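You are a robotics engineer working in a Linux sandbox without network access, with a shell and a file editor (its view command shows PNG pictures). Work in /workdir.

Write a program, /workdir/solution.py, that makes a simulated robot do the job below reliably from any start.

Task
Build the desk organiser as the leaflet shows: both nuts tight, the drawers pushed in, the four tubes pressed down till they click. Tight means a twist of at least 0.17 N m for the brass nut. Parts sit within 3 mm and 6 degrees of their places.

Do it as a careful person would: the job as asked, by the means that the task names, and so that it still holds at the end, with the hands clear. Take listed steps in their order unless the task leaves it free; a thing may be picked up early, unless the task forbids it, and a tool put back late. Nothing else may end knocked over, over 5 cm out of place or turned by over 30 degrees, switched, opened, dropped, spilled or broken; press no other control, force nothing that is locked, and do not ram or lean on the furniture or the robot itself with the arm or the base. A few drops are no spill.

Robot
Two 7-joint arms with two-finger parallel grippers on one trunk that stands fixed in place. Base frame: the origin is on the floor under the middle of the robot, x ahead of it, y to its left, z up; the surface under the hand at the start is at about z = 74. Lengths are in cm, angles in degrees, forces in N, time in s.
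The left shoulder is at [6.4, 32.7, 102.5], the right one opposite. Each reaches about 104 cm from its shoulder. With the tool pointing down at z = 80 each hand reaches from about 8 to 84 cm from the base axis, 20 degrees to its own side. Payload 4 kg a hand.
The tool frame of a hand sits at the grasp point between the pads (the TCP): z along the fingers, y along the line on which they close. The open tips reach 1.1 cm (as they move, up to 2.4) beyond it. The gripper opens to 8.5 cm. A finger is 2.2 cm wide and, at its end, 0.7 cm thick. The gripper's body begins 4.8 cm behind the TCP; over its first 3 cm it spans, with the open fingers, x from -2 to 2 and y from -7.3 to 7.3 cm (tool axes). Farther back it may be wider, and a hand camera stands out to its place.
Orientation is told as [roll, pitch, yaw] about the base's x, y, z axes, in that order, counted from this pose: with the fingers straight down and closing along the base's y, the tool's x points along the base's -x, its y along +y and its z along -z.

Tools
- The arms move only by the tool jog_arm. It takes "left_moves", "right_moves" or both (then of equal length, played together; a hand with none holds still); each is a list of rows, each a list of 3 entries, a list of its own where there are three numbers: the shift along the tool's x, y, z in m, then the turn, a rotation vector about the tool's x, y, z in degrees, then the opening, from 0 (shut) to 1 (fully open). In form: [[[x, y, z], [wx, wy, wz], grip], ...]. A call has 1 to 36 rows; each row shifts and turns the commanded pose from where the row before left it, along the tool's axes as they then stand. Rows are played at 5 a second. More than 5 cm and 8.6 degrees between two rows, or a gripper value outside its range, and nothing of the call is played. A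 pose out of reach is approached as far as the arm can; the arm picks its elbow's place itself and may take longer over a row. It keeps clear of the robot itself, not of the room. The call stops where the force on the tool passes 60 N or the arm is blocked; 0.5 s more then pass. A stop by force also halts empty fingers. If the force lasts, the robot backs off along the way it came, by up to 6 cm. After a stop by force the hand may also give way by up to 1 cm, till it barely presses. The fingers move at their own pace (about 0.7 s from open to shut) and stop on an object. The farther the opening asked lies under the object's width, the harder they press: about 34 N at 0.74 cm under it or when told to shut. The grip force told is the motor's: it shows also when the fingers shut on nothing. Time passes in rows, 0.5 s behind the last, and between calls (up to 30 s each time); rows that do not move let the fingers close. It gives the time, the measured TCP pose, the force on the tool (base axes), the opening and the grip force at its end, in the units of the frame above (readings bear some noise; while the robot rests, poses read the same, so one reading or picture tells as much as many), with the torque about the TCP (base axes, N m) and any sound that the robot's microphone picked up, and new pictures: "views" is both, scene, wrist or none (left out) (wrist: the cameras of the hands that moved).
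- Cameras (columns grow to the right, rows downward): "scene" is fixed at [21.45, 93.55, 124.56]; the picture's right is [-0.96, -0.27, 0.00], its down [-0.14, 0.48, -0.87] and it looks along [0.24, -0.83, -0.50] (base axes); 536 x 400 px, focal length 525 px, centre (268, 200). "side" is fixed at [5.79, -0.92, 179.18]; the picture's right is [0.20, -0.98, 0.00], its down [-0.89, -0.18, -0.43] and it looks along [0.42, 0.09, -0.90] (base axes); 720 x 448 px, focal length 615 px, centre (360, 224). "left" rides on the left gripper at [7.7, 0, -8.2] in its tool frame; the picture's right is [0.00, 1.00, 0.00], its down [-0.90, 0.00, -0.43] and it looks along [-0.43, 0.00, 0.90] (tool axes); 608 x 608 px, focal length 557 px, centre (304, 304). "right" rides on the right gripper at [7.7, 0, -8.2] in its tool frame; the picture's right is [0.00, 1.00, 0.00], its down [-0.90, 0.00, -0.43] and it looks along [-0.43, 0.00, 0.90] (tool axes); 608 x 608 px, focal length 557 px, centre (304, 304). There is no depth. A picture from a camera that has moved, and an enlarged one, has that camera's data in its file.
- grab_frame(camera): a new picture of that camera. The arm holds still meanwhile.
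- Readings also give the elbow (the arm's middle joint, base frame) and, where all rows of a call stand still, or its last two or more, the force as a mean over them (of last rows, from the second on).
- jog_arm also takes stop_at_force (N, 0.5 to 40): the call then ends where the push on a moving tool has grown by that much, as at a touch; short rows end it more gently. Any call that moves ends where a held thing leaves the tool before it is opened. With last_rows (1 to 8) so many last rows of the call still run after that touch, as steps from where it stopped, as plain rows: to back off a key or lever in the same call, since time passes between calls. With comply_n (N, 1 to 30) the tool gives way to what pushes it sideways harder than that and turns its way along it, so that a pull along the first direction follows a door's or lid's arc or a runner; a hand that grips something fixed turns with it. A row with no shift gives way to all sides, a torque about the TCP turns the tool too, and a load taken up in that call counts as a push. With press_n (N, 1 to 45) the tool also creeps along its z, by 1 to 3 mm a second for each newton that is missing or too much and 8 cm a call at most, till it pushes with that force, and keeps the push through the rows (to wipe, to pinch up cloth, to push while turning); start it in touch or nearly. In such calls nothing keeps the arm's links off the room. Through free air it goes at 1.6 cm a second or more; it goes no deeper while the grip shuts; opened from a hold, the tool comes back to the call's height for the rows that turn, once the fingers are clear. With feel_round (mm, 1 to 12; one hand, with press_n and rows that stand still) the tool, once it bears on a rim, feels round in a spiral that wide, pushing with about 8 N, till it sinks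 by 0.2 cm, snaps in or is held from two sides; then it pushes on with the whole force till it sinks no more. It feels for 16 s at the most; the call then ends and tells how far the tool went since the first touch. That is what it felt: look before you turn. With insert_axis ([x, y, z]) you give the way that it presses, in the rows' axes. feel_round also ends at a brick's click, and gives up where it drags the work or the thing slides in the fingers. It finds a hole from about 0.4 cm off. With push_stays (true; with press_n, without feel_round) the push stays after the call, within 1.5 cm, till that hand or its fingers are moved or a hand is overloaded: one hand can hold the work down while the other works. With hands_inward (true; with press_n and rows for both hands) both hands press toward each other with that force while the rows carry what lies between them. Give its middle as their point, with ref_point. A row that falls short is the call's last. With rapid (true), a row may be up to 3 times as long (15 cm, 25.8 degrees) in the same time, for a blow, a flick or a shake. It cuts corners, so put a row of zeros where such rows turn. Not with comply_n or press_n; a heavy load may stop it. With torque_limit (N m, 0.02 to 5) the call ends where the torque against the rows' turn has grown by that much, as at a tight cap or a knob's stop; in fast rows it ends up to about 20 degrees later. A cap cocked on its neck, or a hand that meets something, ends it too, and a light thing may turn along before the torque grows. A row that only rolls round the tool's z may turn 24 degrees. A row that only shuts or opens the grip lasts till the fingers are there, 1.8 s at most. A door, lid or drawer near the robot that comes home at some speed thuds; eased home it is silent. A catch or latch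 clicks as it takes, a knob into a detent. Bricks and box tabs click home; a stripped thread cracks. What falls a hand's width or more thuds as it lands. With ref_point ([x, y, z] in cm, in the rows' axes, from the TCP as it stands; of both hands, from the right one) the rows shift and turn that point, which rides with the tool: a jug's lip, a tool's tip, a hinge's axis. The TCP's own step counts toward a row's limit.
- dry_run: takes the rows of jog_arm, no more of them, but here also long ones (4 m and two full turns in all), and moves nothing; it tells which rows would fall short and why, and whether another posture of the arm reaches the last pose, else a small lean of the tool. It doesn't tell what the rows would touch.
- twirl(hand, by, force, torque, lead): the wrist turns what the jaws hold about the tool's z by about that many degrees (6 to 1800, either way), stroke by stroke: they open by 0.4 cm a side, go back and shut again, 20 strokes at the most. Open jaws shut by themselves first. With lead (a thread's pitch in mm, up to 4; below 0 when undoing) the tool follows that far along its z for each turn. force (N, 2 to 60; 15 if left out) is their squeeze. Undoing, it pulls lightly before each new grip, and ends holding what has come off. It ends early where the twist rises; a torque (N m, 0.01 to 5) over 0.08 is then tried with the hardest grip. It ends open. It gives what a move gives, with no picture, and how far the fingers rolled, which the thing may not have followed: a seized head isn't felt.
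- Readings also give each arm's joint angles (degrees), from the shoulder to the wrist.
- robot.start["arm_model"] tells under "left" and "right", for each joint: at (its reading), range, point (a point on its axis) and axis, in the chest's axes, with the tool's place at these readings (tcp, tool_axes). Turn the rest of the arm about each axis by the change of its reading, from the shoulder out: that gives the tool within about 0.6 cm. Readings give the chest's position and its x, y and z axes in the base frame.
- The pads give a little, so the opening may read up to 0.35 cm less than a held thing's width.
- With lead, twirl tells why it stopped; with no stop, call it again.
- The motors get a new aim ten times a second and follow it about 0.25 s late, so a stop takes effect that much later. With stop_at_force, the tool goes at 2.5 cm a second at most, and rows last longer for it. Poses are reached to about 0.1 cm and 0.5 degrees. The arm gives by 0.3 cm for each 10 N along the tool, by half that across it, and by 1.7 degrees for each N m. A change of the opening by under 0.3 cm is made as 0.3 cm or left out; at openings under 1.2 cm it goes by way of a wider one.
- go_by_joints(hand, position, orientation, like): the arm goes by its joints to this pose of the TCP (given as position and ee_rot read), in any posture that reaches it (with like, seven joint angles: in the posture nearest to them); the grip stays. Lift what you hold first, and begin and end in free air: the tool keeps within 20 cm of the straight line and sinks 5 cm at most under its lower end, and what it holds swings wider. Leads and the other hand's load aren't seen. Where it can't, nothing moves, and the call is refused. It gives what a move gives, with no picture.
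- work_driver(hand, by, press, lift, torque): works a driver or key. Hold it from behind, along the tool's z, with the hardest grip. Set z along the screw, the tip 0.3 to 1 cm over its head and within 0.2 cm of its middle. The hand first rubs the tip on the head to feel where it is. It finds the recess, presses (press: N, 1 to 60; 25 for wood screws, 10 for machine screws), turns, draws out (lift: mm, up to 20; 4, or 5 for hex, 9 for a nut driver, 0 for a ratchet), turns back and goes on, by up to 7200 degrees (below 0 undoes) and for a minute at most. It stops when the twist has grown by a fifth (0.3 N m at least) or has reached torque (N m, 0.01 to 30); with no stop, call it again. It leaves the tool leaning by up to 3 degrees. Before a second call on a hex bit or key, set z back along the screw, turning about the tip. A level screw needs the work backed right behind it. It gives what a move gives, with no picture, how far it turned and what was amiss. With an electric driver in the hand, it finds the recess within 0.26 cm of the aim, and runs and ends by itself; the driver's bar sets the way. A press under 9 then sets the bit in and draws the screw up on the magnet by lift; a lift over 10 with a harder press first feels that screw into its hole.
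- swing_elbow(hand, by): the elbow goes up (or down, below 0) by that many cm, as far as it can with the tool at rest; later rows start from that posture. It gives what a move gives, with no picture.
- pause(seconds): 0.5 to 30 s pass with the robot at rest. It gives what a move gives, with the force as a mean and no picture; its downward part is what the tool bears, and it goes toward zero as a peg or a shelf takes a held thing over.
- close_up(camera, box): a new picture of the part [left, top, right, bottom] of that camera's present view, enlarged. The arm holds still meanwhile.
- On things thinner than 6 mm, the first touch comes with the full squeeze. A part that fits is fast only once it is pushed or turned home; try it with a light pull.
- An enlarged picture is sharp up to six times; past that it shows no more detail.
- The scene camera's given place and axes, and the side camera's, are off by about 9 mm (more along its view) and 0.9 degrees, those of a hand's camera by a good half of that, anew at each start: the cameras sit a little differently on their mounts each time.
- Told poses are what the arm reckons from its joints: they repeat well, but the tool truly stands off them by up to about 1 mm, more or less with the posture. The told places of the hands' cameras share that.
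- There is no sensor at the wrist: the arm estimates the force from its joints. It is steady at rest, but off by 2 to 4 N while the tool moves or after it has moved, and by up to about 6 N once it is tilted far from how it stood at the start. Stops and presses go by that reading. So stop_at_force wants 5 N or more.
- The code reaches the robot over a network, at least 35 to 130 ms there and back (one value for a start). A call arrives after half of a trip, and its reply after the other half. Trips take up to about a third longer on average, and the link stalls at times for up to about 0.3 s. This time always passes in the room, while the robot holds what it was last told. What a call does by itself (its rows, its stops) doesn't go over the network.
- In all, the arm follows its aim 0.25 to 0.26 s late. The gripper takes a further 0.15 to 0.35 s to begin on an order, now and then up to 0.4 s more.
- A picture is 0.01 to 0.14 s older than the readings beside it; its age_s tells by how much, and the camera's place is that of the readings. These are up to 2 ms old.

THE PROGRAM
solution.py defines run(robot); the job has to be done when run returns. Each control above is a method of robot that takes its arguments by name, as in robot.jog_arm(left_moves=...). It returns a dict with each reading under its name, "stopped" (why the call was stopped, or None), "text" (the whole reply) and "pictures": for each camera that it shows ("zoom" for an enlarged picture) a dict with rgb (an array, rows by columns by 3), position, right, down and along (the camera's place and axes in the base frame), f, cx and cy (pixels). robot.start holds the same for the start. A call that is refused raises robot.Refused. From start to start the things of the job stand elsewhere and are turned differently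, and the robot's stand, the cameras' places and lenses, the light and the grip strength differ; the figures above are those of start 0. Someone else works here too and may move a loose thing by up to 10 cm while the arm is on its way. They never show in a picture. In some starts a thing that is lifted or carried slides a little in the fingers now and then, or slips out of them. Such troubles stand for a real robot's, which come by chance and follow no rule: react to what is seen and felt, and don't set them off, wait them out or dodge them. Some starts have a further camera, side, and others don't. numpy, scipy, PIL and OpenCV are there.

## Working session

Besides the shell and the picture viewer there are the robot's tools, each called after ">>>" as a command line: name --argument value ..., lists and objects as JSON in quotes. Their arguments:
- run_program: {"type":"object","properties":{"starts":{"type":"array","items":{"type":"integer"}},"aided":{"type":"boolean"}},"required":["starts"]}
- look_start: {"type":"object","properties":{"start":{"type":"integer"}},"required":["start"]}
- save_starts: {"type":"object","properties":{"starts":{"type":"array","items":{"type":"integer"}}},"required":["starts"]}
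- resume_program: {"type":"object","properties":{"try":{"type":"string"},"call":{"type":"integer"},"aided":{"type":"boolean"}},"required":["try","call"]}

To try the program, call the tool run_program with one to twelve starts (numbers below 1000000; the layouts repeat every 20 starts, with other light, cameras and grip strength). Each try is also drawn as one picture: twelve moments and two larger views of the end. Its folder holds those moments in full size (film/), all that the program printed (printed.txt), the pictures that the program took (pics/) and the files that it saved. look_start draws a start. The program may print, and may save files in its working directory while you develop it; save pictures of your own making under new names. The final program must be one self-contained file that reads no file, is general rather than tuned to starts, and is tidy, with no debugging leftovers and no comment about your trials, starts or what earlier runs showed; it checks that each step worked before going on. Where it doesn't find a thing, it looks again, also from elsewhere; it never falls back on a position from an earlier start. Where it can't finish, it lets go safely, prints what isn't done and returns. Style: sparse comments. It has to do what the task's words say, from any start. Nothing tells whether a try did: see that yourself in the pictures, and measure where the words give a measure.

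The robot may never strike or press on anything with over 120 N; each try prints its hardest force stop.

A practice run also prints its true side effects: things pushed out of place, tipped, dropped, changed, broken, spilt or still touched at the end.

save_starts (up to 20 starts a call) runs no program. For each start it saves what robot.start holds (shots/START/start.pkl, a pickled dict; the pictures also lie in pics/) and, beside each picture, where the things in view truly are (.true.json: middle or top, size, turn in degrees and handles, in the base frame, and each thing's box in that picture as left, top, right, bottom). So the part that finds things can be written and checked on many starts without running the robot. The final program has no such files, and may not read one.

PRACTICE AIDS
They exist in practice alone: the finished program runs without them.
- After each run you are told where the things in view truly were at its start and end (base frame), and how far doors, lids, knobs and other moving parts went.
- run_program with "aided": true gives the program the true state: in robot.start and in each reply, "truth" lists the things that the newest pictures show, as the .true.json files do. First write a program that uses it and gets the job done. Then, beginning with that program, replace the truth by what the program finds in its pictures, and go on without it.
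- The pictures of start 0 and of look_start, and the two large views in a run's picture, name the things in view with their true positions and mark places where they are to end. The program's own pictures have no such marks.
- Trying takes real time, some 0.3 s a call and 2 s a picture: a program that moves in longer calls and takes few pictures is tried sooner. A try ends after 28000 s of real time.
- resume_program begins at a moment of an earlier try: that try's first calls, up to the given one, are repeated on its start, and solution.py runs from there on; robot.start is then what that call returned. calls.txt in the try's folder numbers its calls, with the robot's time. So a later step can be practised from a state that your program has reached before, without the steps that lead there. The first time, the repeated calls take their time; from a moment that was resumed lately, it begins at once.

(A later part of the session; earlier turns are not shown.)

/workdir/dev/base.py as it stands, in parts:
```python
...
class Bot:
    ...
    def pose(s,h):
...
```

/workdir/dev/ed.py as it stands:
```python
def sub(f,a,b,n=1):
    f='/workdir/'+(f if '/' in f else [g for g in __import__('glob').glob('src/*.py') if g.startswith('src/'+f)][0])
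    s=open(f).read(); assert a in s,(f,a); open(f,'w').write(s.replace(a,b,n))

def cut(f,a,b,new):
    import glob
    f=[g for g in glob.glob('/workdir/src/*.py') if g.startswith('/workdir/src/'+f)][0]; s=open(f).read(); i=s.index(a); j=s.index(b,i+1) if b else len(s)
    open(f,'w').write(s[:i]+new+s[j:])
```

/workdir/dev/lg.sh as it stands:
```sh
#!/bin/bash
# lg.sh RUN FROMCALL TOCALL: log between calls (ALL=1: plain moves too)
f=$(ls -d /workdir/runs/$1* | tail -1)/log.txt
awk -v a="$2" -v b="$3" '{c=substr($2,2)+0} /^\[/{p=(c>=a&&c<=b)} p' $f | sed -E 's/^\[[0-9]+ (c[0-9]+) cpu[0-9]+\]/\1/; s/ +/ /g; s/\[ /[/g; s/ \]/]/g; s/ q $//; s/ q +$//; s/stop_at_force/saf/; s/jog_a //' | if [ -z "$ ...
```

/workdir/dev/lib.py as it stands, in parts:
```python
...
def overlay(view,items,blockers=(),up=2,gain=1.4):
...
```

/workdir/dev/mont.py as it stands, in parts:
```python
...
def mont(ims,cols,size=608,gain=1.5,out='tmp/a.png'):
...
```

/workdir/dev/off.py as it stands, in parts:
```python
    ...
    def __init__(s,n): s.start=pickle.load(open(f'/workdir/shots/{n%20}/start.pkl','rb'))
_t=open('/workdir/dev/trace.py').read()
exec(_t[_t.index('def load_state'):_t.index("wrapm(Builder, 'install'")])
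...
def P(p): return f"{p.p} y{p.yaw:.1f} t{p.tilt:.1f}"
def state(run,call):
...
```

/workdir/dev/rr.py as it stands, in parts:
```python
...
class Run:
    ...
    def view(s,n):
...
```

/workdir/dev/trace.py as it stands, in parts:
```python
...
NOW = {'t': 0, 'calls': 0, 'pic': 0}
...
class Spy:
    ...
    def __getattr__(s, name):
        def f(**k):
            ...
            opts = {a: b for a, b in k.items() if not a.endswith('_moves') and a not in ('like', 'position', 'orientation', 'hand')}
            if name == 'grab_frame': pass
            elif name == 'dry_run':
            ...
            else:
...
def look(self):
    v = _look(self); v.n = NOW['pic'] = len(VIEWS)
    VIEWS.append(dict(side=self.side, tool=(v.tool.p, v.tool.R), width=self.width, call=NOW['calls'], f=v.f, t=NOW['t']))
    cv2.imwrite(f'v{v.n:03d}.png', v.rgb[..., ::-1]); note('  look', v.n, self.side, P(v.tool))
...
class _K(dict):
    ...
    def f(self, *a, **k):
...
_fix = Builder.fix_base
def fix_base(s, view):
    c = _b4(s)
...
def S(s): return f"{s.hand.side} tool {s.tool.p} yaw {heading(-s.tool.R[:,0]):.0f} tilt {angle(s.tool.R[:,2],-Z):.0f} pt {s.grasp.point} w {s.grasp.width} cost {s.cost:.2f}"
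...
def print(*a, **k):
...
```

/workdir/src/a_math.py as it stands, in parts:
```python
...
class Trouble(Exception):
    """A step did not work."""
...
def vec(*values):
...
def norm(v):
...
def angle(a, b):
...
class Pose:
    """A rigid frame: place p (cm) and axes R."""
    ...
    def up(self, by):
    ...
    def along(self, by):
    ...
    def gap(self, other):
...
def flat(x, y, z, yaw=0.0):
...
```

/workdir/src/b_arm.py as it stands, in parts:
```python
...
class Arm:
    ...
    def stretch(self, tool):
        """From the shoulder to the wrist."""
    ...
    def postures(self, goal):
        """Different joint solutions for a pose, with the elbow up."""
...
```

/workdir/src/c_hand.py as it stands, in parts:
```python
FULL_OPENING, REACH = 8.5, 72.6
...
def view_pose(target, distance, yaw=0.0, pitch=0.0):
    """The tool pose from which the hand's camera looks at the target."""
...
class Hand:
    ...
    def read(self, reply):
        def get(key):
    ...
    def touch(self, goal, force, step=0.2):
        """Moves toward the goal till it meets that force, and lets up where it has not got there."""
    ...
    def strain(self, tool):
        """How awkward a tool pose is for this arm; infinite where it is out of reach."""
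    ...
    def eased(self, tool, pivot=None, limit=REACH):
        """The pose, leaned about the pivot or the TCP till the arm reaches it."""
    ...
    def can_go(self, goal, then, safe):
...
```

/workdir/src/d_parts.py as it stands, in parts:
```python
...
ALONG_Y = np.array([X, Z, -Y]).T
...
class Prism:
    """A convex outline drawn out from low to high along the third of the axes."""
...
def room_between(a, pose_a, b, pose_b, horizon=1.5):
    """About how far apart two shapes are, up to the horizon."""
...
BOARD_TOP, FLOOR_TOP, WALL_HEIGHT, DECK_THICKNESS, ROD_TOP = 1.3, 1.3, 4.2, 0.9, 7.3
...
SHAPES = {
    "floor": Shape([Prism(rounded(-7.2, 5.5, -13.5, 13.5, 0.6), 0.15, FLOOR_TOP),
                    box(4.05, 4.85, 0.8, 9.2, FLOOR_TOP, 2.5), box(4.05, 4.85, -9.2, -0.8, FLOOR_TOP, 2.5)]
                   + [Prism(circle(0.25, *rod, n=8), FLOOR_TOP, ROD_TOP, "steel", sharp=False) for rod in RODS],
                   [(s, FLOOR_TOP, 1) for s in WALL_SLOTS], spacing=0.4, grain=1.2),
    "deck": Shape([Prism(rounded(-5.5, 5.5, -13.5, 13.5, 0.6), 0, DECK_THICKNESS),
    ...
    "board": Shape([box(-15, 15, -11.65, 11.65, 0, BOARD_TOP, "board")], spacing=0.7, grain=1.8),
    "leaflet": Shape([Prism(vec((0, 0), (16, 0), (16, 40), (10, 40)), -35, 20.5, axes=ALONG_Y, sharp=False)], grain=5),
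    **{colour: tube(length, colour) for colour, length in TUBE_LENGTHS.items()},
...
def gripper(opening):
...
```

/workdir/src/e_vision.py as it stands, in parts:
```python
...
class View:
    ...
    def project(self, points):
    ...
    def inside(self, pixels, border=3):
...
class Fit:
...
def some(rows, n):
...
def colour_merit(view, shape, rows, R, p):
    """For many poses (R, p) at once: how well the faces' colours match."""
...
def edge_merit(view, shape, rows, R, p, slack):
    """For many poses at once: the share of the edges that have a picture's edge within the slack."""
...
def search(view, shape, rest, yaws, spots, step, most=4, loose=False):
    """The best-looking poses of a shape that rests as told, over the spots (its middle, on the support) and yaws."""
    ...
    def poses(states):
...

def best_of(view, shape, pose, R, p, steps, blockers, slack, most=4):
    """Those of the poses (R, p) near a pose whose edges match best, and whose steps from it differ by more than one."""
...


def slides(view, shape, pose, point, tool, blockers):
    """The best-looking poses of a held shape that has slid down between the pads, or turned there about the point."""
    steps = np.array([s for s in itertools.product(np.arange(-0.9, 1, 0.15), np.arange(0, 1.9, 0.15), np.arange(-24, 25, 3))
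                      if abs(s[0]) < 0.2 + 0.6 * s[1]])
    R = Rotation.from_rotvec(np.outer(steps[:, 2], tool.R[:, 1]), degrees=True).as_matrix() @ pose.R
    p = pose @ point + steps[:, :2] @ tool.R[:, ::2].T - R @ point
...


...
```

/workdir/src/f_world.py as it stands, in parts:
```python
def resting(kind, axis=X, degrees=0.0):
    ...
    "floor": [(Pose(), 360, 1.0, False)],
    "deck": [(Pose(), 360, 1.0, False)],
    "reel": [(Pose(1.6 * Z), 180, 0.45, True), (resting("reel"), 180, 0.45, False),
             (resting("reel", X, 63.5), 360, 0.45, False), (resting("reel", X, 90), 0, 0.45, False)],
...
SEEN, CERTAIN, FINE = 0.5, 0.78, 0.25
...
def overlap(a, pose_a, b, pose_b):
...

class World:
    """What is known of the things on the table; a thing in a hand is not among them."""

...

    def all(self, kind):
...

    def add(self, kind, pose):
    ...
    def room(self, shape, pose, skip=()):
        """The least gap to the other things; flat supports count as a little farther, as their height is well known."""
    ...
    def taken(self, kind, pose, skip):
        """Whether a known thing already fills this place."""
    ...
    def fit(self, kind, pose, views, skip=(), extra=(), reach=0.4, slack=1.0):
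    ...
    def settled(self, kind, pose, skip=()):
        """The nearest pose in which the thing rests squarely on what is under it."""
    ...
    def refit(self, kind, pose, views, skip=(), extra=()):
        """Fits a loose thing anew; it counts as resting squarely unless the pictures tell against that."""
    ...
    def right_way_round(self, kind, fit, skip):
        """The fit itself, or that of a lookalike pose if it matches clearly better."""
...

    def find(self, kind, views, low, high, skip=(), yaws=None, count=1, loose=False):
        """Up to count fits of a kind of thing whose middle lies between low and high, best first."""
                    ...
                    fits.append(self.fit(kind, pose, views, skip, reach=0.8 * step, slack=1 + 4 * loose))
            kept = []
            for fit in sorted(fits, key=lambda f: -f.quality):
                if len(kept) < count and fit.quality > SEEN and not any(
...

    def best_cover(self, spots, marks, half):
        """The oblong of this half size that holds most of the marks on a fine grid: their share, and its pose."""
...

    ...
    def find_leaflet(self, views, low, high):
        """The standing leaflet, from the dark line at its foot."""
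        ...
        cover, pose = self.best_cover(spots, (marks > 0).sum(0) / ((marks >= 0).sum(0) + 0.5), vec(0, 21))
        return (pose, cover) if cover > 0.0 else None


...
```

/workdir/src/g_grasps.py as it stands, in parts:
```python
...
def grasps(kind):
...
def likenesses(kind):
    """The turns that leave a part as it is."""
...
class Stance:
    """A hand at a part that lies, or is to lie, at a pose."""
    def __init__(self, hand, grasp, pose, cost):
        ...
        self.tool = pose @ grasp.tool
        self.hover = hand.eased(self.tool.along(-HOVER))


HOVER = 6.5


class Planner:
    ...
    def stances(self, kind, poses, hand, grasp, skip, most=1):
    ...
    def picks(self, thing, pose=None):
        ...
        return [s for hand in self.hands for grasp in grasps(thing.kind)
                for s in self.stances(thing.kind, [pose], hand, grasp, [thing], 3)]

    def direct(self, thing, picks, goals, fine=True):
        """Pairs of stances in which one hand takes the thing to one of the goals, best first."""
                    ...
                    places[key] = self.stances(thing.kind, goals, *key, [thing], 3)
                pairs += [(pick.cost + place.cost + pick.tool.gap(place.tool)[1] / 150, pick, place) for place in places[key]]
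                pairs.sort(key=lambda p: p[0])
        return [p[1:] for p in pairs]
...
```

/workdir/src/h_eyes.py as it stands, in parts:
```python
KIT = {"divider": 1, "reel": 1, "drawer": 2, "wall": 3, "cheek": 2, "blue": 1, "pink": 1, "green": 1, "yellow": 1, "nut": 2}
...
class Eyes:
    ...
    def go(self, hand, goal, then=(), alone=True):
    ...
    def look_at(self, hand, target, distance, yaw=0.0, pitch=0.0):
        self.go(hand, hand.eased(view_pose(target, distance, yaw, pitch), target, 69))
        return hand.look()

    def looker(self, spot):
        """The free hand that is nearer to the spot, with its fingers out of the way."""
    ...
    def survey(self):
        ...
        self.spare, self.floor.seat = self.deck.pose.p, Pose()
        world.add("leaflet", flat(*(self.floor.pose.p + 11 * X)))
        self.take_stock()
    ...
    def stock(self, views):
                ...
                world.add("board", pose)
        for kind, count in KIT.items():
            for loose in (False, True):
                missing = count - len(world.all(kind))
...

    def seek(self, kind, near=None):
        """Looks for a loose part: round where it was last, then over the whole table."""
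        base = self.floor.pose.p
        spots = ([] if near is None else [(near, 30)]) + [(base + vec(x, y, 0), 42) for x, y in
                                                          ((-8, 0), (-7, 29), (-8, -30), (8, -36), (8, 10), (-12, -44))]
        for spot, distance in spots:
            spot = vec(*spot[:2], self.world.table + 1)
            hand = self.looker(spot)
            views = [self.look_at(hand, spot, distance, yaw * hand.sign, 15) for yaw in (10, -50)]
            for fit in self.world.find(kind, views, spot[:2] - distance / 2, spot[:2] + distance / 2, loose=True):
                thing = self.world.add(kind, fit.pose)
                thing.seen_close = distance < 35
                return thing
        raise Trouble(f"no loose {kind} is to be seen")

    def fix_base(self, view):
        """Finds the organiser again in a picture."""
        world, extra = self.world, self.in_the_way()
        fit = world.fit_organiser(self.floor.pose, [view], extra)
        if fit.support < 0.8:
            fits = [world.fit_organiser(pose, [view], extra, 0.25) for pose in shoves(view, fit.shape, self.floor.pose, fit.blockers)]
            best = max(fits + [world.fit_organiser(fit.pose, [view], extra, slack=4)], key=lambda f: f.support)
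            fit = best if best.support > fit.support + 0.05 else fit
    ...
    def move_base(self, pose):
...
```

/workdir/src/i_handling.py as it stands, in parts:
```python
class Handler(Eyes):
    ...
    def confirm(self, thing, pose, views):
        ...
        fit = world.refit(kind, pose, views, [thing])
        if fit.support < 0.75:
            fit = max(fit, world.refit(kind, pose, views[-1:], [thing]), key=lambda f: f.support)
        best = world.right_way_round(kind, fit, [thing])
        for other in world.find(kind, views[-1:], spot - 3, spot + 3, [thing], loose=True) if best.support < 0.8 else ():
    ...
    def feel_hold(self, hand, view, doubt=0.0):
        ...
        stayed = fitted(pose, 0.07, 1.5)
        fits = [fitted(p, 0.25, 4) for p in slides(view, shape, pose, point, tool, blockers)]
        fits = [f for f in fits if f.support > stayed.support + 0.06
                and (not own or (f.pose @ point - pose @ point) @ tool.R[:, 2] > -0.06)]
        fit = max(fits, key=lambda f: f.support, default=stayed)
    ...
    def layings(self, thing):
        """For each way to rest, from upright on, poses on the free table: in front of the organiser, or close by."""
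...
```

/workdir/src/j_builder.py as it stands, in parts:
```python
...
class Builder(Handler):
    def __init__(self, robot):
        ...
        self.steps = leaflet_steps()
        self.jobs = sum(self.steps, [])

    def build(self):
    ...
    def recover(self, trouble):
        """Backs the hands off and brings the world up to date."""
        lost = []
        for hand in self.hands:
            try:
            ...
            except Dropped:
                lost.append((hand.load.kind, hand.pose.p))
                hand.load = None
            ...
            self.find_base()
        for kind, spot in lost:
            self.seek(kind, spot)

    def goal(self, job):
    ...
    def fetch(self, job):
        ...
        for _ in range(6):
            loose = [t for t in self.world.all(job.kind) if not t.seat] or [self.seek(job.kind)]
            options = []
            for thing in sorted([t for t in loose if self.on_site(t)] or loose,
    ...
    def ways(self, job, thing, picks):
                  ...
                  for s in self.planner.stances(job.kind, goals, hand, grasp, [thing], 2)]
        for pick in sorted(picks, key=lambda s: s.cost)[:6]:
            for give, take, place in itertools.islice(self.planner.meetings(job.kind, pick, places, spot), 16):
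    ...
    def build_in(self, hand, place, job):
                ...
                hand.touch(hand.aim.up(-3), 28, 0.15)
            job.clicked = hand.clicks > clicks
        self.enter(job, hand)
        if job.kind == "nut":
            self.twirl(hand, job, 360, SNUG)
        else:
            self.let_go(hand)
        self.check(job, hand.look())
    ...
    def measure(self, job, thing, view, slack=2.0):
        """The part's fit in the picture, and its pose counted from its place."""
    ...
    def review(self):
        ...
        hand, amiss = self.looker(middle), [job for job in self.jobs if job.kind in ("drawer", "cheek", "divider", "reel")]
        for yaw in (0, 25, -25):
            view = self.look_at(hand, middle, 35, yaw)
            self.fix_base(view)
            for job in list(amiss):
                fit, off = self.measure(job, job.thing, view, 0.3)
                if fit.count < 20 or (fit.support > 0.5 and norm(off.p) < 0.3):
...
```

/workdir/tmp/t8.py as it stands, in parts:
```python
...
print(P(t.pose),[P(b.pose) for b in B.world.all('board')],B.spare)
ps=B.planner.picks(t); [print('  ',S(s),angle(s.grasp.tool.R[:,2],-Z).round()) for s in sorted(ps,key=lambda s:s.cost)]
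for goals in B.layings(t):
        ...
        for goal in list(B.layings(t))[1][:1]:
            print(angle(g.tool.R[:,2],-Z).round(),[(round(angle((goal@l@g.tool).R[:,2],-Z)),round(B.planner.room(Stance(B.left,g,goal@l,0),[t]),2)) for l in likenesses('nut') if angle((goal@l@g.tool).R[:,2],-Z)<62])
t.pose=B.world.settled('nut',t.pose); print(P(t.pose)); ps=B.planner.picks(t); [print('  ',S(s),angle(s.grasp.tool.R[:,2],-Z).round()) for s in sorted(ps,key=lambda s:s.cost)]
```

```bash
cd /workdir && sed -i 's/angle(s.grasp.tool.R\[:,2\],-Z).round()/round(angle(s.grasp.tool.R[:,2],-Z))/g; s/angle(g.tool.R\[:,2\],-Z).round()/round(angle(g.tool.R[:,2],-Z))/' tmp/t8.py; python tmp/t8.py | cut -c1-200;  python dev/sm.py 017_start137 -v 2>/dev/null | grep nut | cut -c1-600
```

```text
[43.42 39.2  75.41] y0.0 t173.8 ['[45.36 24.   73.98] y-4.6 t0.0', '[ 44.02 -32.31  73.98] y-0.0 t0.0'] [35.02 -3.96 74.01]
   left tool [44.65 39.2  76.52] yaw -0 tilt 49 pt [0.  0.  0.9] w 2.45 cost 4.77 125
   left tool [44.6  39.55 76.51] yaw 13 tilt 49 pt [0.  0.  0.9] w 2.45 cost 5.16 125
   left tool [44.65 39.2  76.52] yaw 180 tilt 49 pt [0.  0.  0.9] w 2.45 cost 5.36 125
   left tool [44.82 39.2  76.41] yaw -0 tilt 54 pt [0.  0.  0.9] w 2.45 cost 5.42 120
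   left tool [44.47 39.87 76.5 ] yaw 26 tilt 50 pt [0.  0.  0.9] w 2.45 cost 5.59 125
   left tool [44.6  39.55 76.51] yaw -167 tilt 49 pt [0.  0.  0.9] w 2.45 cost 5.74 125
   left tool [44.77 39.59 76.4 ] yaw 13 tilt 54 pt [0.  0.  0.9] w 2.45 cost 5.82 120
   left tool [44.47 39.87 76.5 ] yaw -154 tilt 50 pt [0.  0.  0.9] w 2.45 cost 6.12 125
   left tool [44.62 39.95 76.39] yaw 25 tilt 55 pt [0.  0.  0.9] w 2.45 cost 6.25 120
[35.02 -3.96 73.98] y0.0 t0.0 24 0
[35.02 -3.96 75.22] y0.0 t90.0 24 40
[35.02 -3.96 75.38] y0.0 t180.0 24 48
120 [(52, np.float64(-1.2)), (41, np.float64(-0.82)), (33, np.float64(-0.29)), (30, np.float64(0.26)), (33, np.float64(-0.29)), (41, np.float64(-0.82)), (52, np.float64(-1.2))]
120 [(52, np.float64(-1.2)), (41, np.float64(-0.82)), (33, np.float64(-0.29)), (30, np.float64(0.26)), (33, np.float64(-0.29)), (41, np.float64(-0.82)), (52, np.float64(-1.2))]
125 [(55, np.float64(-1.3)), (45, np.float64(-0.93)), (38, np.float64(-0.42)), (35, np.float64(0.13)), (38, np.float64(-0.42)), (45, np.float64(-0.93)), (55, np.float64(-1.3))]
125 [(55, np.float64(-1.3)), (45, np.float64(-0.93)), (38, np.float64(-0.42)), (35, np.float64(0.13)), (38, np.float64(-0.42)), (45, np.float64(-0.93)), (55, np.float64(-1.3))]
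[43.49 39.2  75.38] y-0.0 t180.0
   left tool [44.84 39.2  76.35] yaw -0 tilt 55 pt [0.  0.  0.9] w 2.45 cost 5.80 125
   left tool [44.79 39.54 76.35] yaw 15 tilt 55 pt [0.  0.  0.9] w 2.45 cost 5.81 125
   left tool [44.66 39.87 76.35] yaw 30 tilt 55 pt [0.  0.  0.9] w 2.45 cost 5.83 125
   left tool [45.   39.2  76.22] yaw -0 tilt 60 pt [0.  0.  0.9] w 2.45 cost 6.50 120
   left tool [44.94 39.58 76.22] yaw 15 tilt 60 pt [0.  0.  0.9] w 2.45 cost 6.51 120
   left tool [44.79 39.95 76.22] yaw 30 tilt 60 pt [0.  0.  0.9] w 2.45 cost 6.53 120
```

```bash
cd /workdir && cat > tmp/t8.py <<'EOF'
exec(open('dev/off.py').read())
B=state('023_start1017',237)
thing=t=[t for t in B.world.all('nut') if not t.seat][0]; job=B.jobs[5]
picks=B.planner.picks(t); rests=list(B.layings(t)); goals=rests[1]
pairs = [pair for goal in goals for pair in B.planner.direct(thing, picks, [goal], fine=False)[:2]]
for pick, place in sorted(pairs, key=lambda p: p[0].cost + p[1].cost + p[0].pose.gap(p[1].pose)[0] / 10)[:40]:
    later = [pick.tool, pick.tool.up(HOVER), place.tool.up(HOVER), place.tool, place.hover]
    then, tilt = B.planner.picks(thing, place.pose), place.pose.tilt
    ahead = [p for poses in rests for p in poses[::3] if p.tilt + 20 < tilt < thing.pose.tilt + 20]
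    print(S(pick)[:52],'|',S(place)[:56],pick.hand.can_go(pick.hover, later, 92),pick.hand.can_go(pick.hover, later[:2], 92),len(then),len(B.planner.direct(thing, then, ahead, fine=False)))
EOF
python tmp/t8.py | awk 'NR<=14 || NR%3==0'; grep -E "PICK nut|SETDOWN" runs/017_start137/log.txt | cut -c1-150
```

```text
left tool [44.82 39.2  76.41] yaw -0 tilt 54 pt [0.  | left tool [43.49 42.04 76.72] yaw -90 tilt 30 pt [0.  0. False False 4 0
left tool [44.82 39.2  76.41] yaw -0 tilt 54 pt [0.  | left tool [42.89 41.79 76.72] yaw -45 tilt 30 pt [0.  0. False False 4 0
left tool [44.82 39.2  76.41] yaw -0 tilt 54 pt [0.  | left tool [44.09 40.6  76.72] yaw 135 tilt 30 pt [0.  0. False False 8 12
left tool [44.82 39.2  76.41] yaw -0 tilt 54 pt [0.  | left tool [44.09 41.79 76.72] yaw -135 tilt 30 pt [0.  0 False False 4 0
left tool [44.82 39.2  76.41] yaw -0 tilt 54 pt [0.  | left tool [44.34 41.2  76.72] yaw 180 tilt 30 pt [0.  0. False False 4 0
left tool [44.77 39.59 76.4 ] yaw 13 tilt 54 pt [0.  | left tool [43.49 42.04 76.72] yaw -90 tilt 30 pt [0.  0. False False 4 0
left tool [44.77 39.59 76.4 ] yaw 13 tilt 54 pt [0.  | left tool [42.89 41.79 76.72] yaw -45 tilt 30 pt [0.  0. False False 4 0
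left tool [44.77 39.59 76.4 ] yaw 13 tilt 54 pt [0.  | left tool [44.09 40.6  76.72] yaw 135 tilt 30 pt [0.  0. False False 8 12
left tool [44.77 39.59 76.4 ] yaw 13 tilt 54 pt [0.  | left tool [44.09 41.79 76.72] yaw -135 tilt 30 pt [0.  0 False False 4 0
left tool [44.77 39.59 76.4 ] yaw 13 tilt 54 pt [0.  | left tool [44.34 41.2  76.72] yaw 180 tilt 30 pt [0.  0. False False 4 0
left tool [44.65 39.2  76.52] yaw 180 tilt 49 pt [0. | left tool [43.49 40.23 76.56] yaw -90 tilt 35 pt [0.  0. False False 8 12
left tool [44.6  39.55 76.51] yaw -167 tilt 49 pt [0 | left tool [43.49 40.23 76.56] yaw -90 tilt 35 pt [0.  0. False False 8 12
left tool [44.82 39.2  76.41] yaw -0 tilt 54 pt [0.  | left tool [34.17 -1.96 76.72] yaw 0 tilt 30 pt [0.  0.   False False 8 0
left tool [44.82 39.2  76.41] yaw -0 tilt 54 pt [0.  | left tool [34.42 -2.56 76.72] yaw 45 tilt 30 pt [0.  0.  False False 6 6
left tool [44.82 39.2  76.41] yaw -0 tilt 54 pt [0.  | left tool [34.17 -3.96 76.72] yaw 0 tilt 30 pt [0.  0.   False False 8 0
left tool [44.82 39.2  76.41] yaw -0 tilt 54 pt [0.  | left tool [35.02 -2.81 76.72] yaw 90 tilt 30 pt [0.  0.  False False 16 24
left tool [44.82 39.2  76.41] yaw -0 tilt 54 pt [0.  | left tool [35.02 -3.12 76.72] yaw -90 tilt 30 pt [0.  0. False False 14 18
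left tool [44.77 39.59 76.4 ] yaw 13 tilt 54 pt [0.  | left tool [34.42 -4.56 76.72] yaw 45 tilt 30 pt [0.  0.  False False 4 6
left tool [44.82 39.2  76.41] yaw -0 tilt 54 pt [0.  | left tool [34.42 -3.36 76.72] yaw -45 tilt 30 pt [0.  0. False False 8 6
left tool [44.82 39.2  76.41] yaw -0 tilt 54 pt [0.  | left tool [34.42 -1.36 76.72] yaw -45 tilt 30 pt [0.  0. False False 8 6
left tool [44.77 39.59 76.4 ] yaw 13 tilt 54 pt [0.  | left tool [34.42 -3.36 76.72] yaw -45 tilt 30 pt [0.  0. False False 8 6
left tool [44.77 39.59 76.4 ] yaw 13 tilt 54 pt [0.  | left tool [34.42 -1.36 76.72] yaw -45 tilt 30 pt [0.  0. False False 8 6
left tool [44.6  39.55 76.51] yaw -167 tilt 49 pt [0 | left tool [35.7  -2.65 76.56] yaw -45 tilt 35 pt [0.  0. False False 4 0
[201 c104 cpu80]  SETDOWN left tool [52.51 22.41 79.34] yaw -2 tilt 15 pt [0.  0.  2.4] w 0.6 cost 0.27
[208 c110 cpu80]  SETDOWN left tool [52.51 22.41 79.34] yaw -2 tilt 15 pt [0.  0.  2.4] w 0.6 cost 0.27
[214 c116 cpu81]  SETDOWN left tool [52.51 22.41 79.34] yaw -2 tilt 15 pt [0.  0.  2.4] w 0.6 cost 0.27
[219 c122 cpu81]  SETDOWN left tool [52.51 22.41 79.34] yaw -2 tilt 15 pt [0.  0.  2.4] w 0.6 cost 0.27
[225 c128 cpu82]  SETDOWN left tool [52.51 22.41 79.34] yaw -2 tilt 15 pt [0.  0.  2.4] w 0.6 cost 0.27
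[230 c134 cpu83]  SETDOWN left tool [52.51 22.41 79.34] yaw -2 tilt 15 pt [0.  0.  2.4] w 0.6 cost 0.27
[236 c140 cpu83]  SETDOWN left tool [52.51 22.41 79.34] yaw -2 tilt 15 pt [0.  0.  2.4] w 0.6 cost 0.27
```

```bash
cd /workdir && cat src/b_arm.py; cat > tmp/t8.py <<'EOF'
exec(open('dev/off.py').read())
B=state('023_start1017',237)
thing=t=[t for t in B.world.all('nut') if not t.seat][0]; t.pose=B.world.settled('nut',t.pose)
for g in [g for g in grasps('nut') if angle(g.tool.R[:,2],-Z)>122]:
  for h in B.hands:
    for l in likenesses('nut')[::2]:
        s=Stance(h,g,t.pose@l,0); s.cost=h.strain(s.tool)
        if s.cost<np.inf:
            t0=time.time(); ps=h.arm.postures(s.tool); t1=time.time()-t0
            print(S(s)[:52],round(s.cost,1),'room',round(B.planner.room(s,[t]),2),len(ps),round(t1,3),h.can_go(s.hover,[s.tool],92),round(time.time()-t0-t1,2),round(norm(h.arm.stretch(s.tool))))
EOF
python tmp/t8.py
```

```text
ELBOW_FLOOR, WRIST = 100.0, 31.0


class Arm:
    """Kinematics of one arm, from the model that the robot gives."""

    def __init__(self, model, chest):
        self.zero = np.array(model["at"], float)
        self.low, self.high = np.array(model["range"], float).T
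        self.points = chest @ np.array(model["point"], float)
        self.axes = unit(np.array(model["axis"], float) @ chest.R.T)
        self.tool = chest @ Pose(model["tcp"], Rotation.from_matrix(np.array(model["tool_axes"]).T).as_matrix())
        self.shoulder = self.points[1]

    def stretch(self, tool):
        """From the shoulder to the wrist."""
        return tool.along(-WRIST).p - self.shoulder

    def forward(self, q):
        R, t = np.eye(3), np.zeros(3)
        points, axes = np.empty((7, 3)), np.empty((7, 3))
        for i, (point, axis, d) in enumerate(zip(self.points, self.axes, q - self.zero)):
            points[i], axes[i] = R @ point + t, R @ axis
            R = R @ turn(axis, d)
            t = points[i] - R @ point
        return Pose(R @ self.tool.p + t, R @ self.tool.R), points, axes

    def margin(self, q):
        room = np.minimum(q - self.low, self.high - q)
        return float(min(room.min(), room[3] if q[3] > 70 else room[3] - 14))

    def solve(self, q, goal, rounds=8, relax=2.0):
        """Joint angles near q that reach the goal, drifting off the limits; None if there are none."""
        q = np.array(q, float)
        for k in range(rounds):
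            pose, points, axes = self.forward(q)
            error = np.r_[(goal.p - pose.p) / 30, cv2.Rodrigues(goal.R @ pose.R.T)[0].ravel()]
            size = norm(error)
            if size < 2e-3 and k:
                return q
            J = np.vstack([np.cross(axes, pose.p - points).T / 30, axes.T])
            push = (np.exp((self.low - q) / 15) - np.exp((q - self.high) / 15)) * 4
            push[1] -= np.sign(q[1]) * np.clip((abs(q[1]) - 55) / 60, 0, 1)
            push = np.radians(np.clip(push, -1, 1) * relax) * (k < rounds - 4 and (k == 0 or size > 0.02))
            free = np.ones(7)
            for _ in range(3):
                A = J * free
                inverse = A.T @ np.linalg.inv(A @ A.T + 1e-4 * np.eye(6))
                dq = np.degrees(push * free + inverse @ (error * min(1, 0.5 / (size + 1e-9)) - A @ push))
                stuck = ((q <= self.low) & (dq < 0)) | ((q >= self.high) & (dq > 0))
                if not stuck.any():
                    break
                free[stuck] = 0
            q = np.clip(q + dq * min(1, 30 / (abs(dq).max() + 1e-9)), self.low, self.high)
        return None

    def follow(self, q, poses):
        """The least room to a joint limit along the poses; negative if they can't be followed."""
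        room = 90.0
        for pose in poses:
            nxt = self.solve(q, pose)
            if nxt is None or abs(nxt - q).max() > 35 or self.forward(nxt)[1][3][2] < ELBOW_FLOOR:
                return -1.0
            q = nxt
            room = min(room, self.margin(q))
        return room

    def postures(self, goal):
        """Different joint solutions for a pose, with the elbow up."""
        bearing = np.sign(self.axes[0][2]) * heading(self.stretch(goal))
        found = []
        for swing, flip, wrist, roll in itertools.product((0, -55, 55), (1, -1), (1, -1), (-90, 90)):
            q = vec(bearing - swing * 0.6, 35, swing, 85, -swing * 0.4, 75, roll)
            if flip < 0:
                q[:3] = q[0] + 180, -q[1], q[2] + 180
            if wrist < 0:
                q[4:6] = q[4] + 180, -q[5]
            q = self.solve(np.clip(wrap(q), self.low + 3, self.high - 3), goal, rounds=30, relax=4.0)
            if q is not None and all(abs(q - other).max() > 20 for other in found):
                found.append(q)
        return [q for q in found if self.forward(q)[1][3][2] > ELBOW_FLOOR + 8]
left tool [44.84 39.2  76.35] yaw 180 tilt 55 pt [0. 4.1 room -0.47 6 0.112 False 0.21 65
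left tool [44.66 38.52 76.35] yaw 150 tilt 55 pt [0. 4.0 room -5.27 10 0.098 False 0.12 62
left tool [44.16 38.03 76.35] yaw 120 tilt 55 pt [0. 3.9 room -1.44 12 0.082 True 0.14 54
left tool [43.49 37.85 76.35] yaw 90 tilt 55 pt [0.  3.8 room -1.65 14 0.079 True 0.12 44
left tool [42.82 38.03 76.35] yaw 60 tilt 55 pt [0.  4.4 room -1.42 17 0.062 True 0.12 31
left tool [42.82 40.36 76.35] yaw -60 tilt 55 pt [0. 3.7 room -0.47 15 0.061 True 0.15 39
left tool [43.49 40.54 76.35] yaw -90 tilt 55 pt [0. 3.8 room -0.47 14 0.07 True 0.14 50
left tool [44.16 40.36 76.35] yaw -120 tilt 55 pt [0 3.9 room -0.47 11 0.088 True 0.15 59
left tool [44.66 39.87 76.35] yaw -150 tilt 55 pt [0 4.0 room -0.47 10 0.094 False 0.15 64
right tool [44.16 38.03 76.35] yaw 120 tilt 55 pt [0 5.6 room -1.44 0 0.081 True 0.16 72
right tool [43.49 37.85 76.35] yaw 90 tilt 55 pt [0. 4.2 room -1.65 16 0.062 True 0.16 60
right tool [42.82 38.03 76.35] yaw 60 tilt 55 pt [0. 4.1 room -1.42 12 0.075 True 0.17 56
left tool [44.84 39.2  76.35] yaw -0 tilt 55 pt [0.  3.6 room 0.21 7 0.099 False 0.2 65
left tool [44.66 38.52 76.35] yaw -30 tilt 55 pt [0. 3.6 room -5.27 8 0.104 False 0.12 62
left tool [44.16 38.03 76.35] yaw -60 tilt 55 pt [0. 3.7 room -1.44 12 0.085 True 0.13 54
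left tool [43.49 37.85 76.35] yaw -90 tilt 55 pt [0. 3.8 room -1.65 15 0.078 True 0.12 44
left tool [42.82 38.03 76.35] yaw -120 tilt 55 pt [0 4.6 room -1.42 19 0.061 True 0.12 31
left tool [42.82 40.36 76.35] yaw 120 tilt 55 pt [0. 3.9 room 0.21 15 0.062 True 0.15 39
left tool [43.49 40.54 76.35] yaw 90 tilt 55 pt [0.  3.8 room 0.21 12 0.065 True 0.16 50
left tool [44.16 40.36 76.35] yaw 60 tilt 55 pt [0.  3.7 room 0.21 10 0.085 True 0.16 59
left tool [44.66 39.87 76.35] yaw 30 tilt 55 pt [0.  3.6 room 0.21 9 0.094 False 0.16 64
right tool [44.16 38.03 76.35] yaw -60 tilt 55 pt [0 5.4 room -1.44 0 0.088 True 0.17 72
right tool [43.49 37.85 76.35] yaw -90 tilt 55 pt [0 4.2 room -1.65 15 0.064 True 0.16 60
right tool [42.82 38.03 76.35] yaw -120 tilt 55 pt [ 4.3 room -1.42 9 0.085 True 0.15 56
```

```bash
cd /workdir && cat > tmp/e1.py <<'EOF'
exec(open('dev/ed.py').read())
sub('f', "        return (pose, cover) if cover > 0.0 else None", "        return pose if cover > 0.4 else None")
sub('d', "Prism(vec((0, 0), (16, 0), (16, 40), (10, 40)), -35, 20.5, axes=ALONG_Y, sharp=False)", "Prism(vec((-0.6, 0), (16, 0), (16, 40), (10, 40)), -23, 23, axes=ALONG_Y, sharp=False)")
sub('h', "self.floor.pose.p + 11 * X", "self.floor.pose.p + 11.5 * X")
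sub('h', '''        for kind, count in KIT.items():
''', '''        for leaflet in world.all("leaflet"):
            leaflet.pose = world.find_leaflet(views, middle + (8, -45), middle + (28, 45)) or leaflet.pose
        for kind, count in KIT.items():
''')
# reachable picks
sub('g', '''        self.hover = hand.eased(self.tool.along(-HOVER))
''', '''        self.hover = hand.eased(self.tool.along(-HOVER))

    @functools.cached_property
    def reachable(self):
        return angle(self.tool.R[:, 2], -Z) < 25 or self.hand.can_go(self.hover, [self.tool], 92)
''')
sub('g', '''                for s in self.stances(thing.kind, [pose], hand, grasp, [thing], 3)]''',
 '''                for s in self.stances(thing.kind, [pose], hand, grasp, [thing], 3 if pose.tilt < 100 else 10)]''')
sub('g', '''for place in places[key]]
''', '''
                          for place in places[key] if pick.reachable and (fine or place.reachable)]
''')
sub('g', "pick, place) \n", "pick, place)\n")
sub('j', "        for pick in sorted(picks, key=lambda s: s.cost)[:6]:", "        for pick in itertools.islice((p for p in sorted(picks, key=lambda s: s.cost) if p.reachable), 8):")
# tumble
sub('e', '''def best_of(view''', '''def tumble(views, shape, pose):
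    """The best-looking pose near this one, leaning any way, in all the pictures together."""
    rng, skin, edges = np.random.default_rng(0), some(shape.skin, 100), some(shape.edges, 220)
    R, middle = pose.R[None], (pose @ shape.middle)[None]
    for size in (1.0, 0.7, 0.5, 0.35, 0.25, 0.18, 0.12, 0.08, 0.05):
        parents = np.arange(600 if size > 0.6 else 300) % len(R)
        steps = size * rng.normal(size=(len(parents), 6)) * (np.arange(len(parents)) >= len(R))[:, None]
        R = Rotation.from_rotvec(steps[:, 3:] * min(2.0 / shape.radius, 0.6)).as_matrix() @ R[parents]
        middle = middle[parents] + 1.3 * steps[:, :3]
        p = middle - R @ shape.middle
        merit = sum(np.minimum(colour_merit(v, shape, skin, R, p), 0.9) * edge_merit(v, shape, edges, R, p, size) for v in views)
        best = np.argsort(-merit)[:16]
        R, middle = R[best], middle[best]
    return Pose(middle[0] - R[0] @ shape.middle, R[0])


def best_of(view''')
EOF
python tmp/e1.py; cat > tmp/t9.py <<'EOF'
exec(open('dev/off.py').read())
ims=[]
for run,call,fi,vs in (('023_start1000',796,191,[146,147]),('023_start1000',796,191,[146,147,149]),('022_start132',377,55,[57,58])):
    R=Run(run); B=state(run,call); f=R.t['fits'][fi]; kind=f['kind']; V=[R.view(n) for n in vs]
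    skip=[t for t in B.world.all(kind) if not t.seat]
    t0=time.time(); p=tumble(V,SHAPES[kind],Pose(*f['pose'])); t1=time.time()-t0
    g=B.world.fit(kind,p,V,skip,slack=6,reach=0.25)
    print(P(Pose(*f['pose'])),'->',P(p),P(g.pose),round(g.quality,2),round(t1,1))
    ims+=[(f'{g.quality:.2f}',overlay(v,[(SHAPES[kind],g.pose)],g.blockers,1)) for v in (V[0],V[-1])]
mont(ims,3,380)
EOF
python tmp/t9.py
```

```text
[57.18  4.92 80.24] y-1.0 t8.3 -> [56.44  7.23 81.1 ] y-0.2 t26.7 [56.46  7.25 81.1 ] y-0.8 t26.9 0.89 0.8
[57.18  4.92 80.24] y-1.0 t8.3 -> [56.4   7.22 81.2 ] y-0.3 t27.0 [56.46  7.27 81.11] y-0.9 t27.2 0.9 1.0
[64.54 23.44 75.21] y-177.9 t98.4 -> [64.58 23.48 75.82] y-177.5 t104.3 [64.55 23.58 75.9 ] y-177.9 t109.4 0.84 0.6
```

```bash
cd /workdir && python - <<'EOF'
import glob,re,collections,numpy as np
D=collections.defaultdict(list)
for f in sorted(glob.glob('runs/02[123]_*/log.txt')):
    goal=None; job=None; last=None; side=False
    for l in open(f):
        if '=== JOB' in l: job=l.split()[-1]
        if ' goal [' in l: goal=float(re.findall(r'-?\d+\.?\d*',l.split('goal')[1])[2]); last=None; side=False
        elif goal and ' in tool' in l: side=True
        m=re.search(r"! jog_a \w \d+ \{'stop_at_force': (14|6)\} \[(.*?)\] .* F \[(.*?)\]",l)
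        if m and goal: last=(float(m[2].split()[2])-goal,float(m[3].split()[2]),'FORCE' in l,side)
        if ' off ' in l and last: D[job].append(last); last=None; goal=None
for k,v in D.items():
    a=np.array([x for x in v if not x[3]],float); print(k,len(a),'dz',np.percentile(a[:,0],[0,5,50,95,100]).round(2),'Fz',np.percentile(a[:,1],[0,5,50,95,100]).round(1),'stop',a[:,2].mean().round(2),'| side',[(round(x[0],2),x[1]) for x in v if x[3]][:9])
EOF
W=200 dev/lg.sh 023_start1000 880 883
```

```text
wall 41 dz [-0.08 -0.03  0.01  0.06  0.08] Fz [2.5 3.9 5.8 7.5 8.8] stop 0.0 | side [(0.01, 5.8), (0.05, 7.6), (0.07, 6.4), (-0.02, 2.6), (0.01, 4.0), (0.45, 6.7), (-0.08, 6.7), (0.51, 6.0)]
deck 11 dz [-0.07 -0.07  0.01  0.05  0.06] Fz [1.3 1.8 4.1 6.  6.3] stop 0.0 | side [(-0.03, 6.5), (0.02, 3.4), (-0.02, 4.5), (-0.02, 4.6)]
nut 28 dz [0.4  0.4  0.46 0.57 0.58] Fz [-0.9  0.2  0.9  2.6  3.7] stop 1.0 | side []
tube 33 dz [-0.01  0.03  0.09  0.14  0.14] Fz [ 4.9  5.2  7.   8.4 10.4] stop 0.0 | side [(0.1, 6.9), (0.1, 6.0), (-0.24, 4.2), (0.18, 8.8), (0.11, 4.8), (0.1, 7.1), (0.12, 5.6), (0.18, 2.4), (0.11, 8.1)]
cheek 19 dz [-0.05 -0.05  0.    0.02  0.06] Fz [ 2.9  3.   5.9  8.6 10. ] stop 0.0 | side [(0.24, 2.4), (-0.06, 5.6), (0.1, 0.4), (-0.07, 6.3)]
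divider 11 dz [-0.07 -0.06 -0.02  0.02  0.03] Fz [2.9 3.4 5.4 6.7 7.2] stop 0.0 | side [(1.07, 0.9)]
reel 10 dz [-0.13 -0.11 -0.01  0.01  0.01] Fz [0.3 1.2 4.  6.8 7.9] stop 0.3 | side [(-0.01, -0.2)]
c881 ! l 8 {'saf': 14} [56.98 2.58 88.99] [0.2 -13.7 -0.6] F [0. -0.5 0.9] w 0.59 33.7
```

```bash
cd /workdir && cat > tmp/e1.py <<'EOF'
exec(open('dev/ed.py').read())
# find: leaning poses
sub('f', "def find(self, kind, views, low, high, skip=(), yaws=None, count=1, loose=False):", "def find(self, kind, views, low, high, skip=(), yaws=None, count=1, loose=False, least=SEEN):")
cut('f', "            kept = []\n", "    def best_cover", '''            kept = distinct(fits, count, SEEN)
            if len(kept) == count and kept[-1].quality > CERTAIN:
                break
        if loose and len(views) > 1 and not (len(kept) == count and kept[-1].quality > 0.85):
            for fit in sorted(fits, key=lambda f: -f.quality)[:3 + count]:
                showing = [v for v in views if v.inside(v.project(fit.pose @ shape.middle))] or views
                pose = tumble(showing, shape, fit.pose)
                if not self.taken(kind, pose, skip) and (pose @ shape.corners)[:, 2].min() > self.table - 0.5:
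                    fits.append(self.fit(kind, pose, views, skip, reach=0.25, slack=5))
                    fits[-1].support -= 0.04
        return [self.right_way_round(kind, fit, skip) for fit in distinct(fits, count, least)]

''')
sub('f', '''class World:''', '''def distinct(fits, count, least):
    """The best fits that are not in each other's way."""
    kept = []
    for fit in sorted(fits, key=lambda f: -f.quality):
        pairs = [(fit.shape, fit.pose, k.shape, k.pose) for k in kept]
        if len(kept) < count and fit.quality > least and not any(room_between(*p) < -0.15 or overlap(*p) for p in pairs):
            kept.append(fit)
    return kept


class World:''')
sub('f', '''    "deck": [(Pose(), 360, 1.0, False)],
''', '''    "deck": [(rest, 360, 1.0, False) for rest in (Pose(), Pose((ROD_TOP - 0.5) * Z), resting("deck", Y, -40), resting("deck", Y, 40))],
''')
cut('h', "    def seek(self", "    def fix_base", '''    def seek(self, kind, near=None):
        """Looks for a loose part: round where it was last, then over the whole table."""
        def look(spot, distance, ways, reach, least):
            hand = self.looker(spot)
            views = [self.look_at(hand, spot, distance, yaw * hand.sign, pitch) for yaw, pitch in ways]
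            return next(iter(self.world.find(kind, views, spot[:2] - reach, spot[:2] + reach, loose=True, least=least)), None)

        size = max(SHAPES[kind].radius - 6, 0)
        spots = [(self.floor.pose.p + vec(x, y, 0), 42) for x, y in ((-8, 0), (-7, 29), (-8, -30), (8, -36), (8, 10), (-12, -44))]
        for spot, distance in spots if near is None else [(near, 33 + size), *spots]:
            spot = vec(*spot[:2], self.world.table + 2)
            fit = look(spot, distance, ((10, 15), (-50, 15)), distance / 2, 0.38)
            middle = fit and fit.pose @ fit.shape.middle
            if fit and (distance > 35 or fit.quality < 0.85 or norm((middle - spot)[:2]) > 7):
                fit = look(middle, 30 + size, ((0, 15), (-55, 0), (55, 0)), 4, SEEN)
            if fit:
                thing = self.world.add(kind, fit.pose)
                thing.seen_close = True
                return thing
        raise Trouble(f"no loose {kind} is to be seen")

''')
sub('h', '''        self.go(hand, hand.eased(view_pose(target, distance, yaw, pitch), target, 69))
''', '''        for more in range(0, 16, 3):
            pose = hand.eased(view_pose(target, distance + more, yaw, pitch), target, 69)
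            if self.world.room(gripper(FULL_OPENING), pose) > 1.4:
                break
        self.go(hand, pose)
''')
# confirm: the newest picture must agree
sub('i', '''        if fit.support < 0.75:
            fit = max(fit, world.refit(kind, pose, views[-1:], [thing]), key=lambda f: f.support)
''', '''        if fit.support < 0.75 and len(views) > 1:
            newest = world.refit(kind, pose, views[-1:], [thing])
            fit = fit if 0.45 < newest.support < fit.support else newest
''')
# a wider search from the side
sub('e', '''def slides(view, shape, pose, point, tool, blockers):
    """The best-looking poses of a held shape that has slid down between the pads, or turned there about the point."""
    steps = np.array([s for s in itertools.product(np.arange(-0.9, 1, 0.15), np.arange(0, 1.9, 0.15), np.arange(-24, 25, 3))
                      if abs(s[0]) < 0.2 + 0.6 * s[1]])
''', '''def slides(view, shape, pose, point, tool, blockers, any_way=False):
    """The best-looking poses of a held shape that has slid down between the pads, or turned there about the point."""
    ticks = np.arange(-2.1, 2.2, 0.15)
    steps = np.array([s for s in itertools.product(ticks, ticks, np.arange(-24, 25, 3))
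                      if any_way or (s[1] > -0.1 and abs(s[0]) < min(0.2 + 0.6 * s[1], 1))])
''')
sub('i', "for p in slides(view, shape, pose, point, tool, blockers)]", "for p in slides(view, shape, pose, point, tool, blockers, not own and stayed.support < 0.6)]")
sub('i', "if f.support > stayed.support + 0.06\n", "if f.support > max(stayed.support + 0.06, 0.6)\n")
# lost parts
sub('j', '''        self.jobs = sum(self.steps, [])
''', '''        self.jobs, self.lost = sum(self.steps, []), []
''')
sub('j', "        lost = []\n", "")
sub('j', "                lost.append(", "                self.lost.append(")
sub('j', '''        for kind, spot in lost:
            self.seek(kind, spot)
''', '''        while self.lost:
            self.seek(*self.lost.pop())
''')
sub('j', '''            loose = [t for t in self.world.all(job.kind) if not t.seat] or [self.seek(job.kind)]
''', '''            while len(self.world.all(job.kind)) < KIT.get(job.kind, 1):
                self.seek(job.kind)
            loose = [t for t in self.world.all(job.kind) if not t.seat]
''')
sub('j', '''            job.clicked = hand.clicks > clicks
        self.enter''', '''            job.clicked = hand.clicks > clicks
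        elif job.kind != "nut" and hand.pose.p[2] < goal.p[2] - 0.19:
            hand.touch(goal.up(-0.8), force)
            if hand.pose.p[2] < goal.p[2] - 0.65:
                raise Trouble(f"the {job.kind} does not touch down where it should")
        self.enter''')
sub('j', "        for yaw in (0, 25, -25):\n            view = self.look_at(hand, middle, 35, yaw)", "        for yaw in (-15, -35, 55):\n            view = self.look_at(hand, middle, 35, yaw)")
sub('j', "self.measure(job, job.thing, view, 0.3)", 'self.measure(job, job.thing, view, 0.3 if job.kind == "drawer" else 2)')
sub('dev/trace.py', "            if name == 'grab_frame': pass", "            if name == 'grab_frame': NOW['truth'] = r.get('truth')")
sub('dev/trace.py', "t=NOW['t']))", "t=NOW['t'], truth=NOW.get('truth')))")
EOF
python tmp/e1.py; sed -n '/def find(self/,/def best_cover/p' src/f_world.py | head -30 | tail -14; cat > tmp/t9.py <<'EOF'
exec(open('dev/off.py').read())
for run in ('023_start1000','022_start158','022_start144','022_start127','021_start120','021_start122'):
    R=Run(run); c=max(int(re.findall(r'_(\d+)\.pkl',f)[0]) for f in glob.glob(R.d+'/state_*')); B=state(run,c)
    v=R.view(len(R.t['views'])-1); B.move_base(Pose(*[f for f in R.t['fits'] if f['tag']=='base'][-1]['pose']))
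    for h in B.hands: h.pose=flat(0,0,200)
    out=[]
    for job in B.jobs[-4:-1]:
        fit,off=B.measure(job,job.thing,v,2); out.append(f'{job.kind} s{fit.support:.2f} n{fit.count} {off.p}')
    print(run[-4:],*out)
EOF
python tmp/t9.py
```

```text
            poses = [f for view in views for f in search(view, shape, rest, turns, spots, step, count + 2, loose)]
            tried = []
            for _, pose in sorted(poses, key=lambda f: -f[0]):
                if len(tried) < 4 * count + 4 and not self.taken(kind, pose, skip) and not any(
                        norm(pose.p - p.p) < step and (not period or abs(wrap(pose.gap(p)[1], period)) < 12) for p in tried):
                    tried.append(pose)
                    fits.append(self.fit(kind, pose, views, skip, reach=0.8 * step, slack=1 + 4 * loose))
            kept = distinct(fits, count, SEEN)
            if len(kept) == count and kept[-1].quality > CERTAIN:
                break
        if loose and len(views) > 1 and not (len(kept) == count and kept[-1].quality > 0.85):
            for fit in sorted(fits, key=lambda f: -f.quality)[:3 + count]:
                showing = [v for v in views if v.inside(v.project(fit.pose @ shape.middle))] or views
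                pose = tumble(showing, shape, fit.pose)
1000 cheek s0.65 n240 [ 0.    0.   -0.02] cheek s0.83 n217 [-0.02  0.02 -0.03] divider s0.95 n213 [ 0.06  0.04 -0.01]
t158 cheek s0.86 n234 [ 0.   -0.03 -0.  ] cheek s0.78 n226 [ 0.02 -0.03 -0.03] divider s0.98 n189 [ 0.04  0.01 -0.15]
t144 cheek s0.89 n234 [-0.02 -0.    0.02] cheek s0.70 n234 [ 0.07  0.02 -0.02] divider s0.97 n189 [ 0.02 -0.01 -0.11]
t127 cheek s0.92 n211 [-0.01 -0.03 -0.03] cheek s0.72 n211 [ 0.02  0.01 -0.05] divider s0.99 n189 [ 0.02 -0.01 -0.17]
t120 cheek s0.96 n234 [-0.   -0.01 -0.01] cheek s0.71 n234 [ 0.06  0.02 -0.03] divider s0.98 n189 [ 0.01 -0.02 -0.12]
t122 cheek s0.80 n174 [ 0.02 -0.04 -0.  ] cheek s0.82 n234 [ 0.06 -0.03 -0.01] divider s0.97 n189 [ 0.03  0.   -0.14]
```

```bash
cd /workdir && cat > tmp/t9.py <<'EOF'
exec(open('dev/off.py').read())
R=Run('023_start1000'); i=[i for i,f in enumerate(R.t['fits']) if f['kind']=='divider'][-1]
f=np.array(Image.open('runs/023_start1000/film.png').convert('RGB')); print(f.shape)
t,im=R.fit(i,0,2,True)
mont([(t,im),('end',f[-f.shape[0]*2//5:,:f.shape[1]//2])],2,600)
EOF
python tmp/t9.py
```

```text
(1000, 1280, 3)
```

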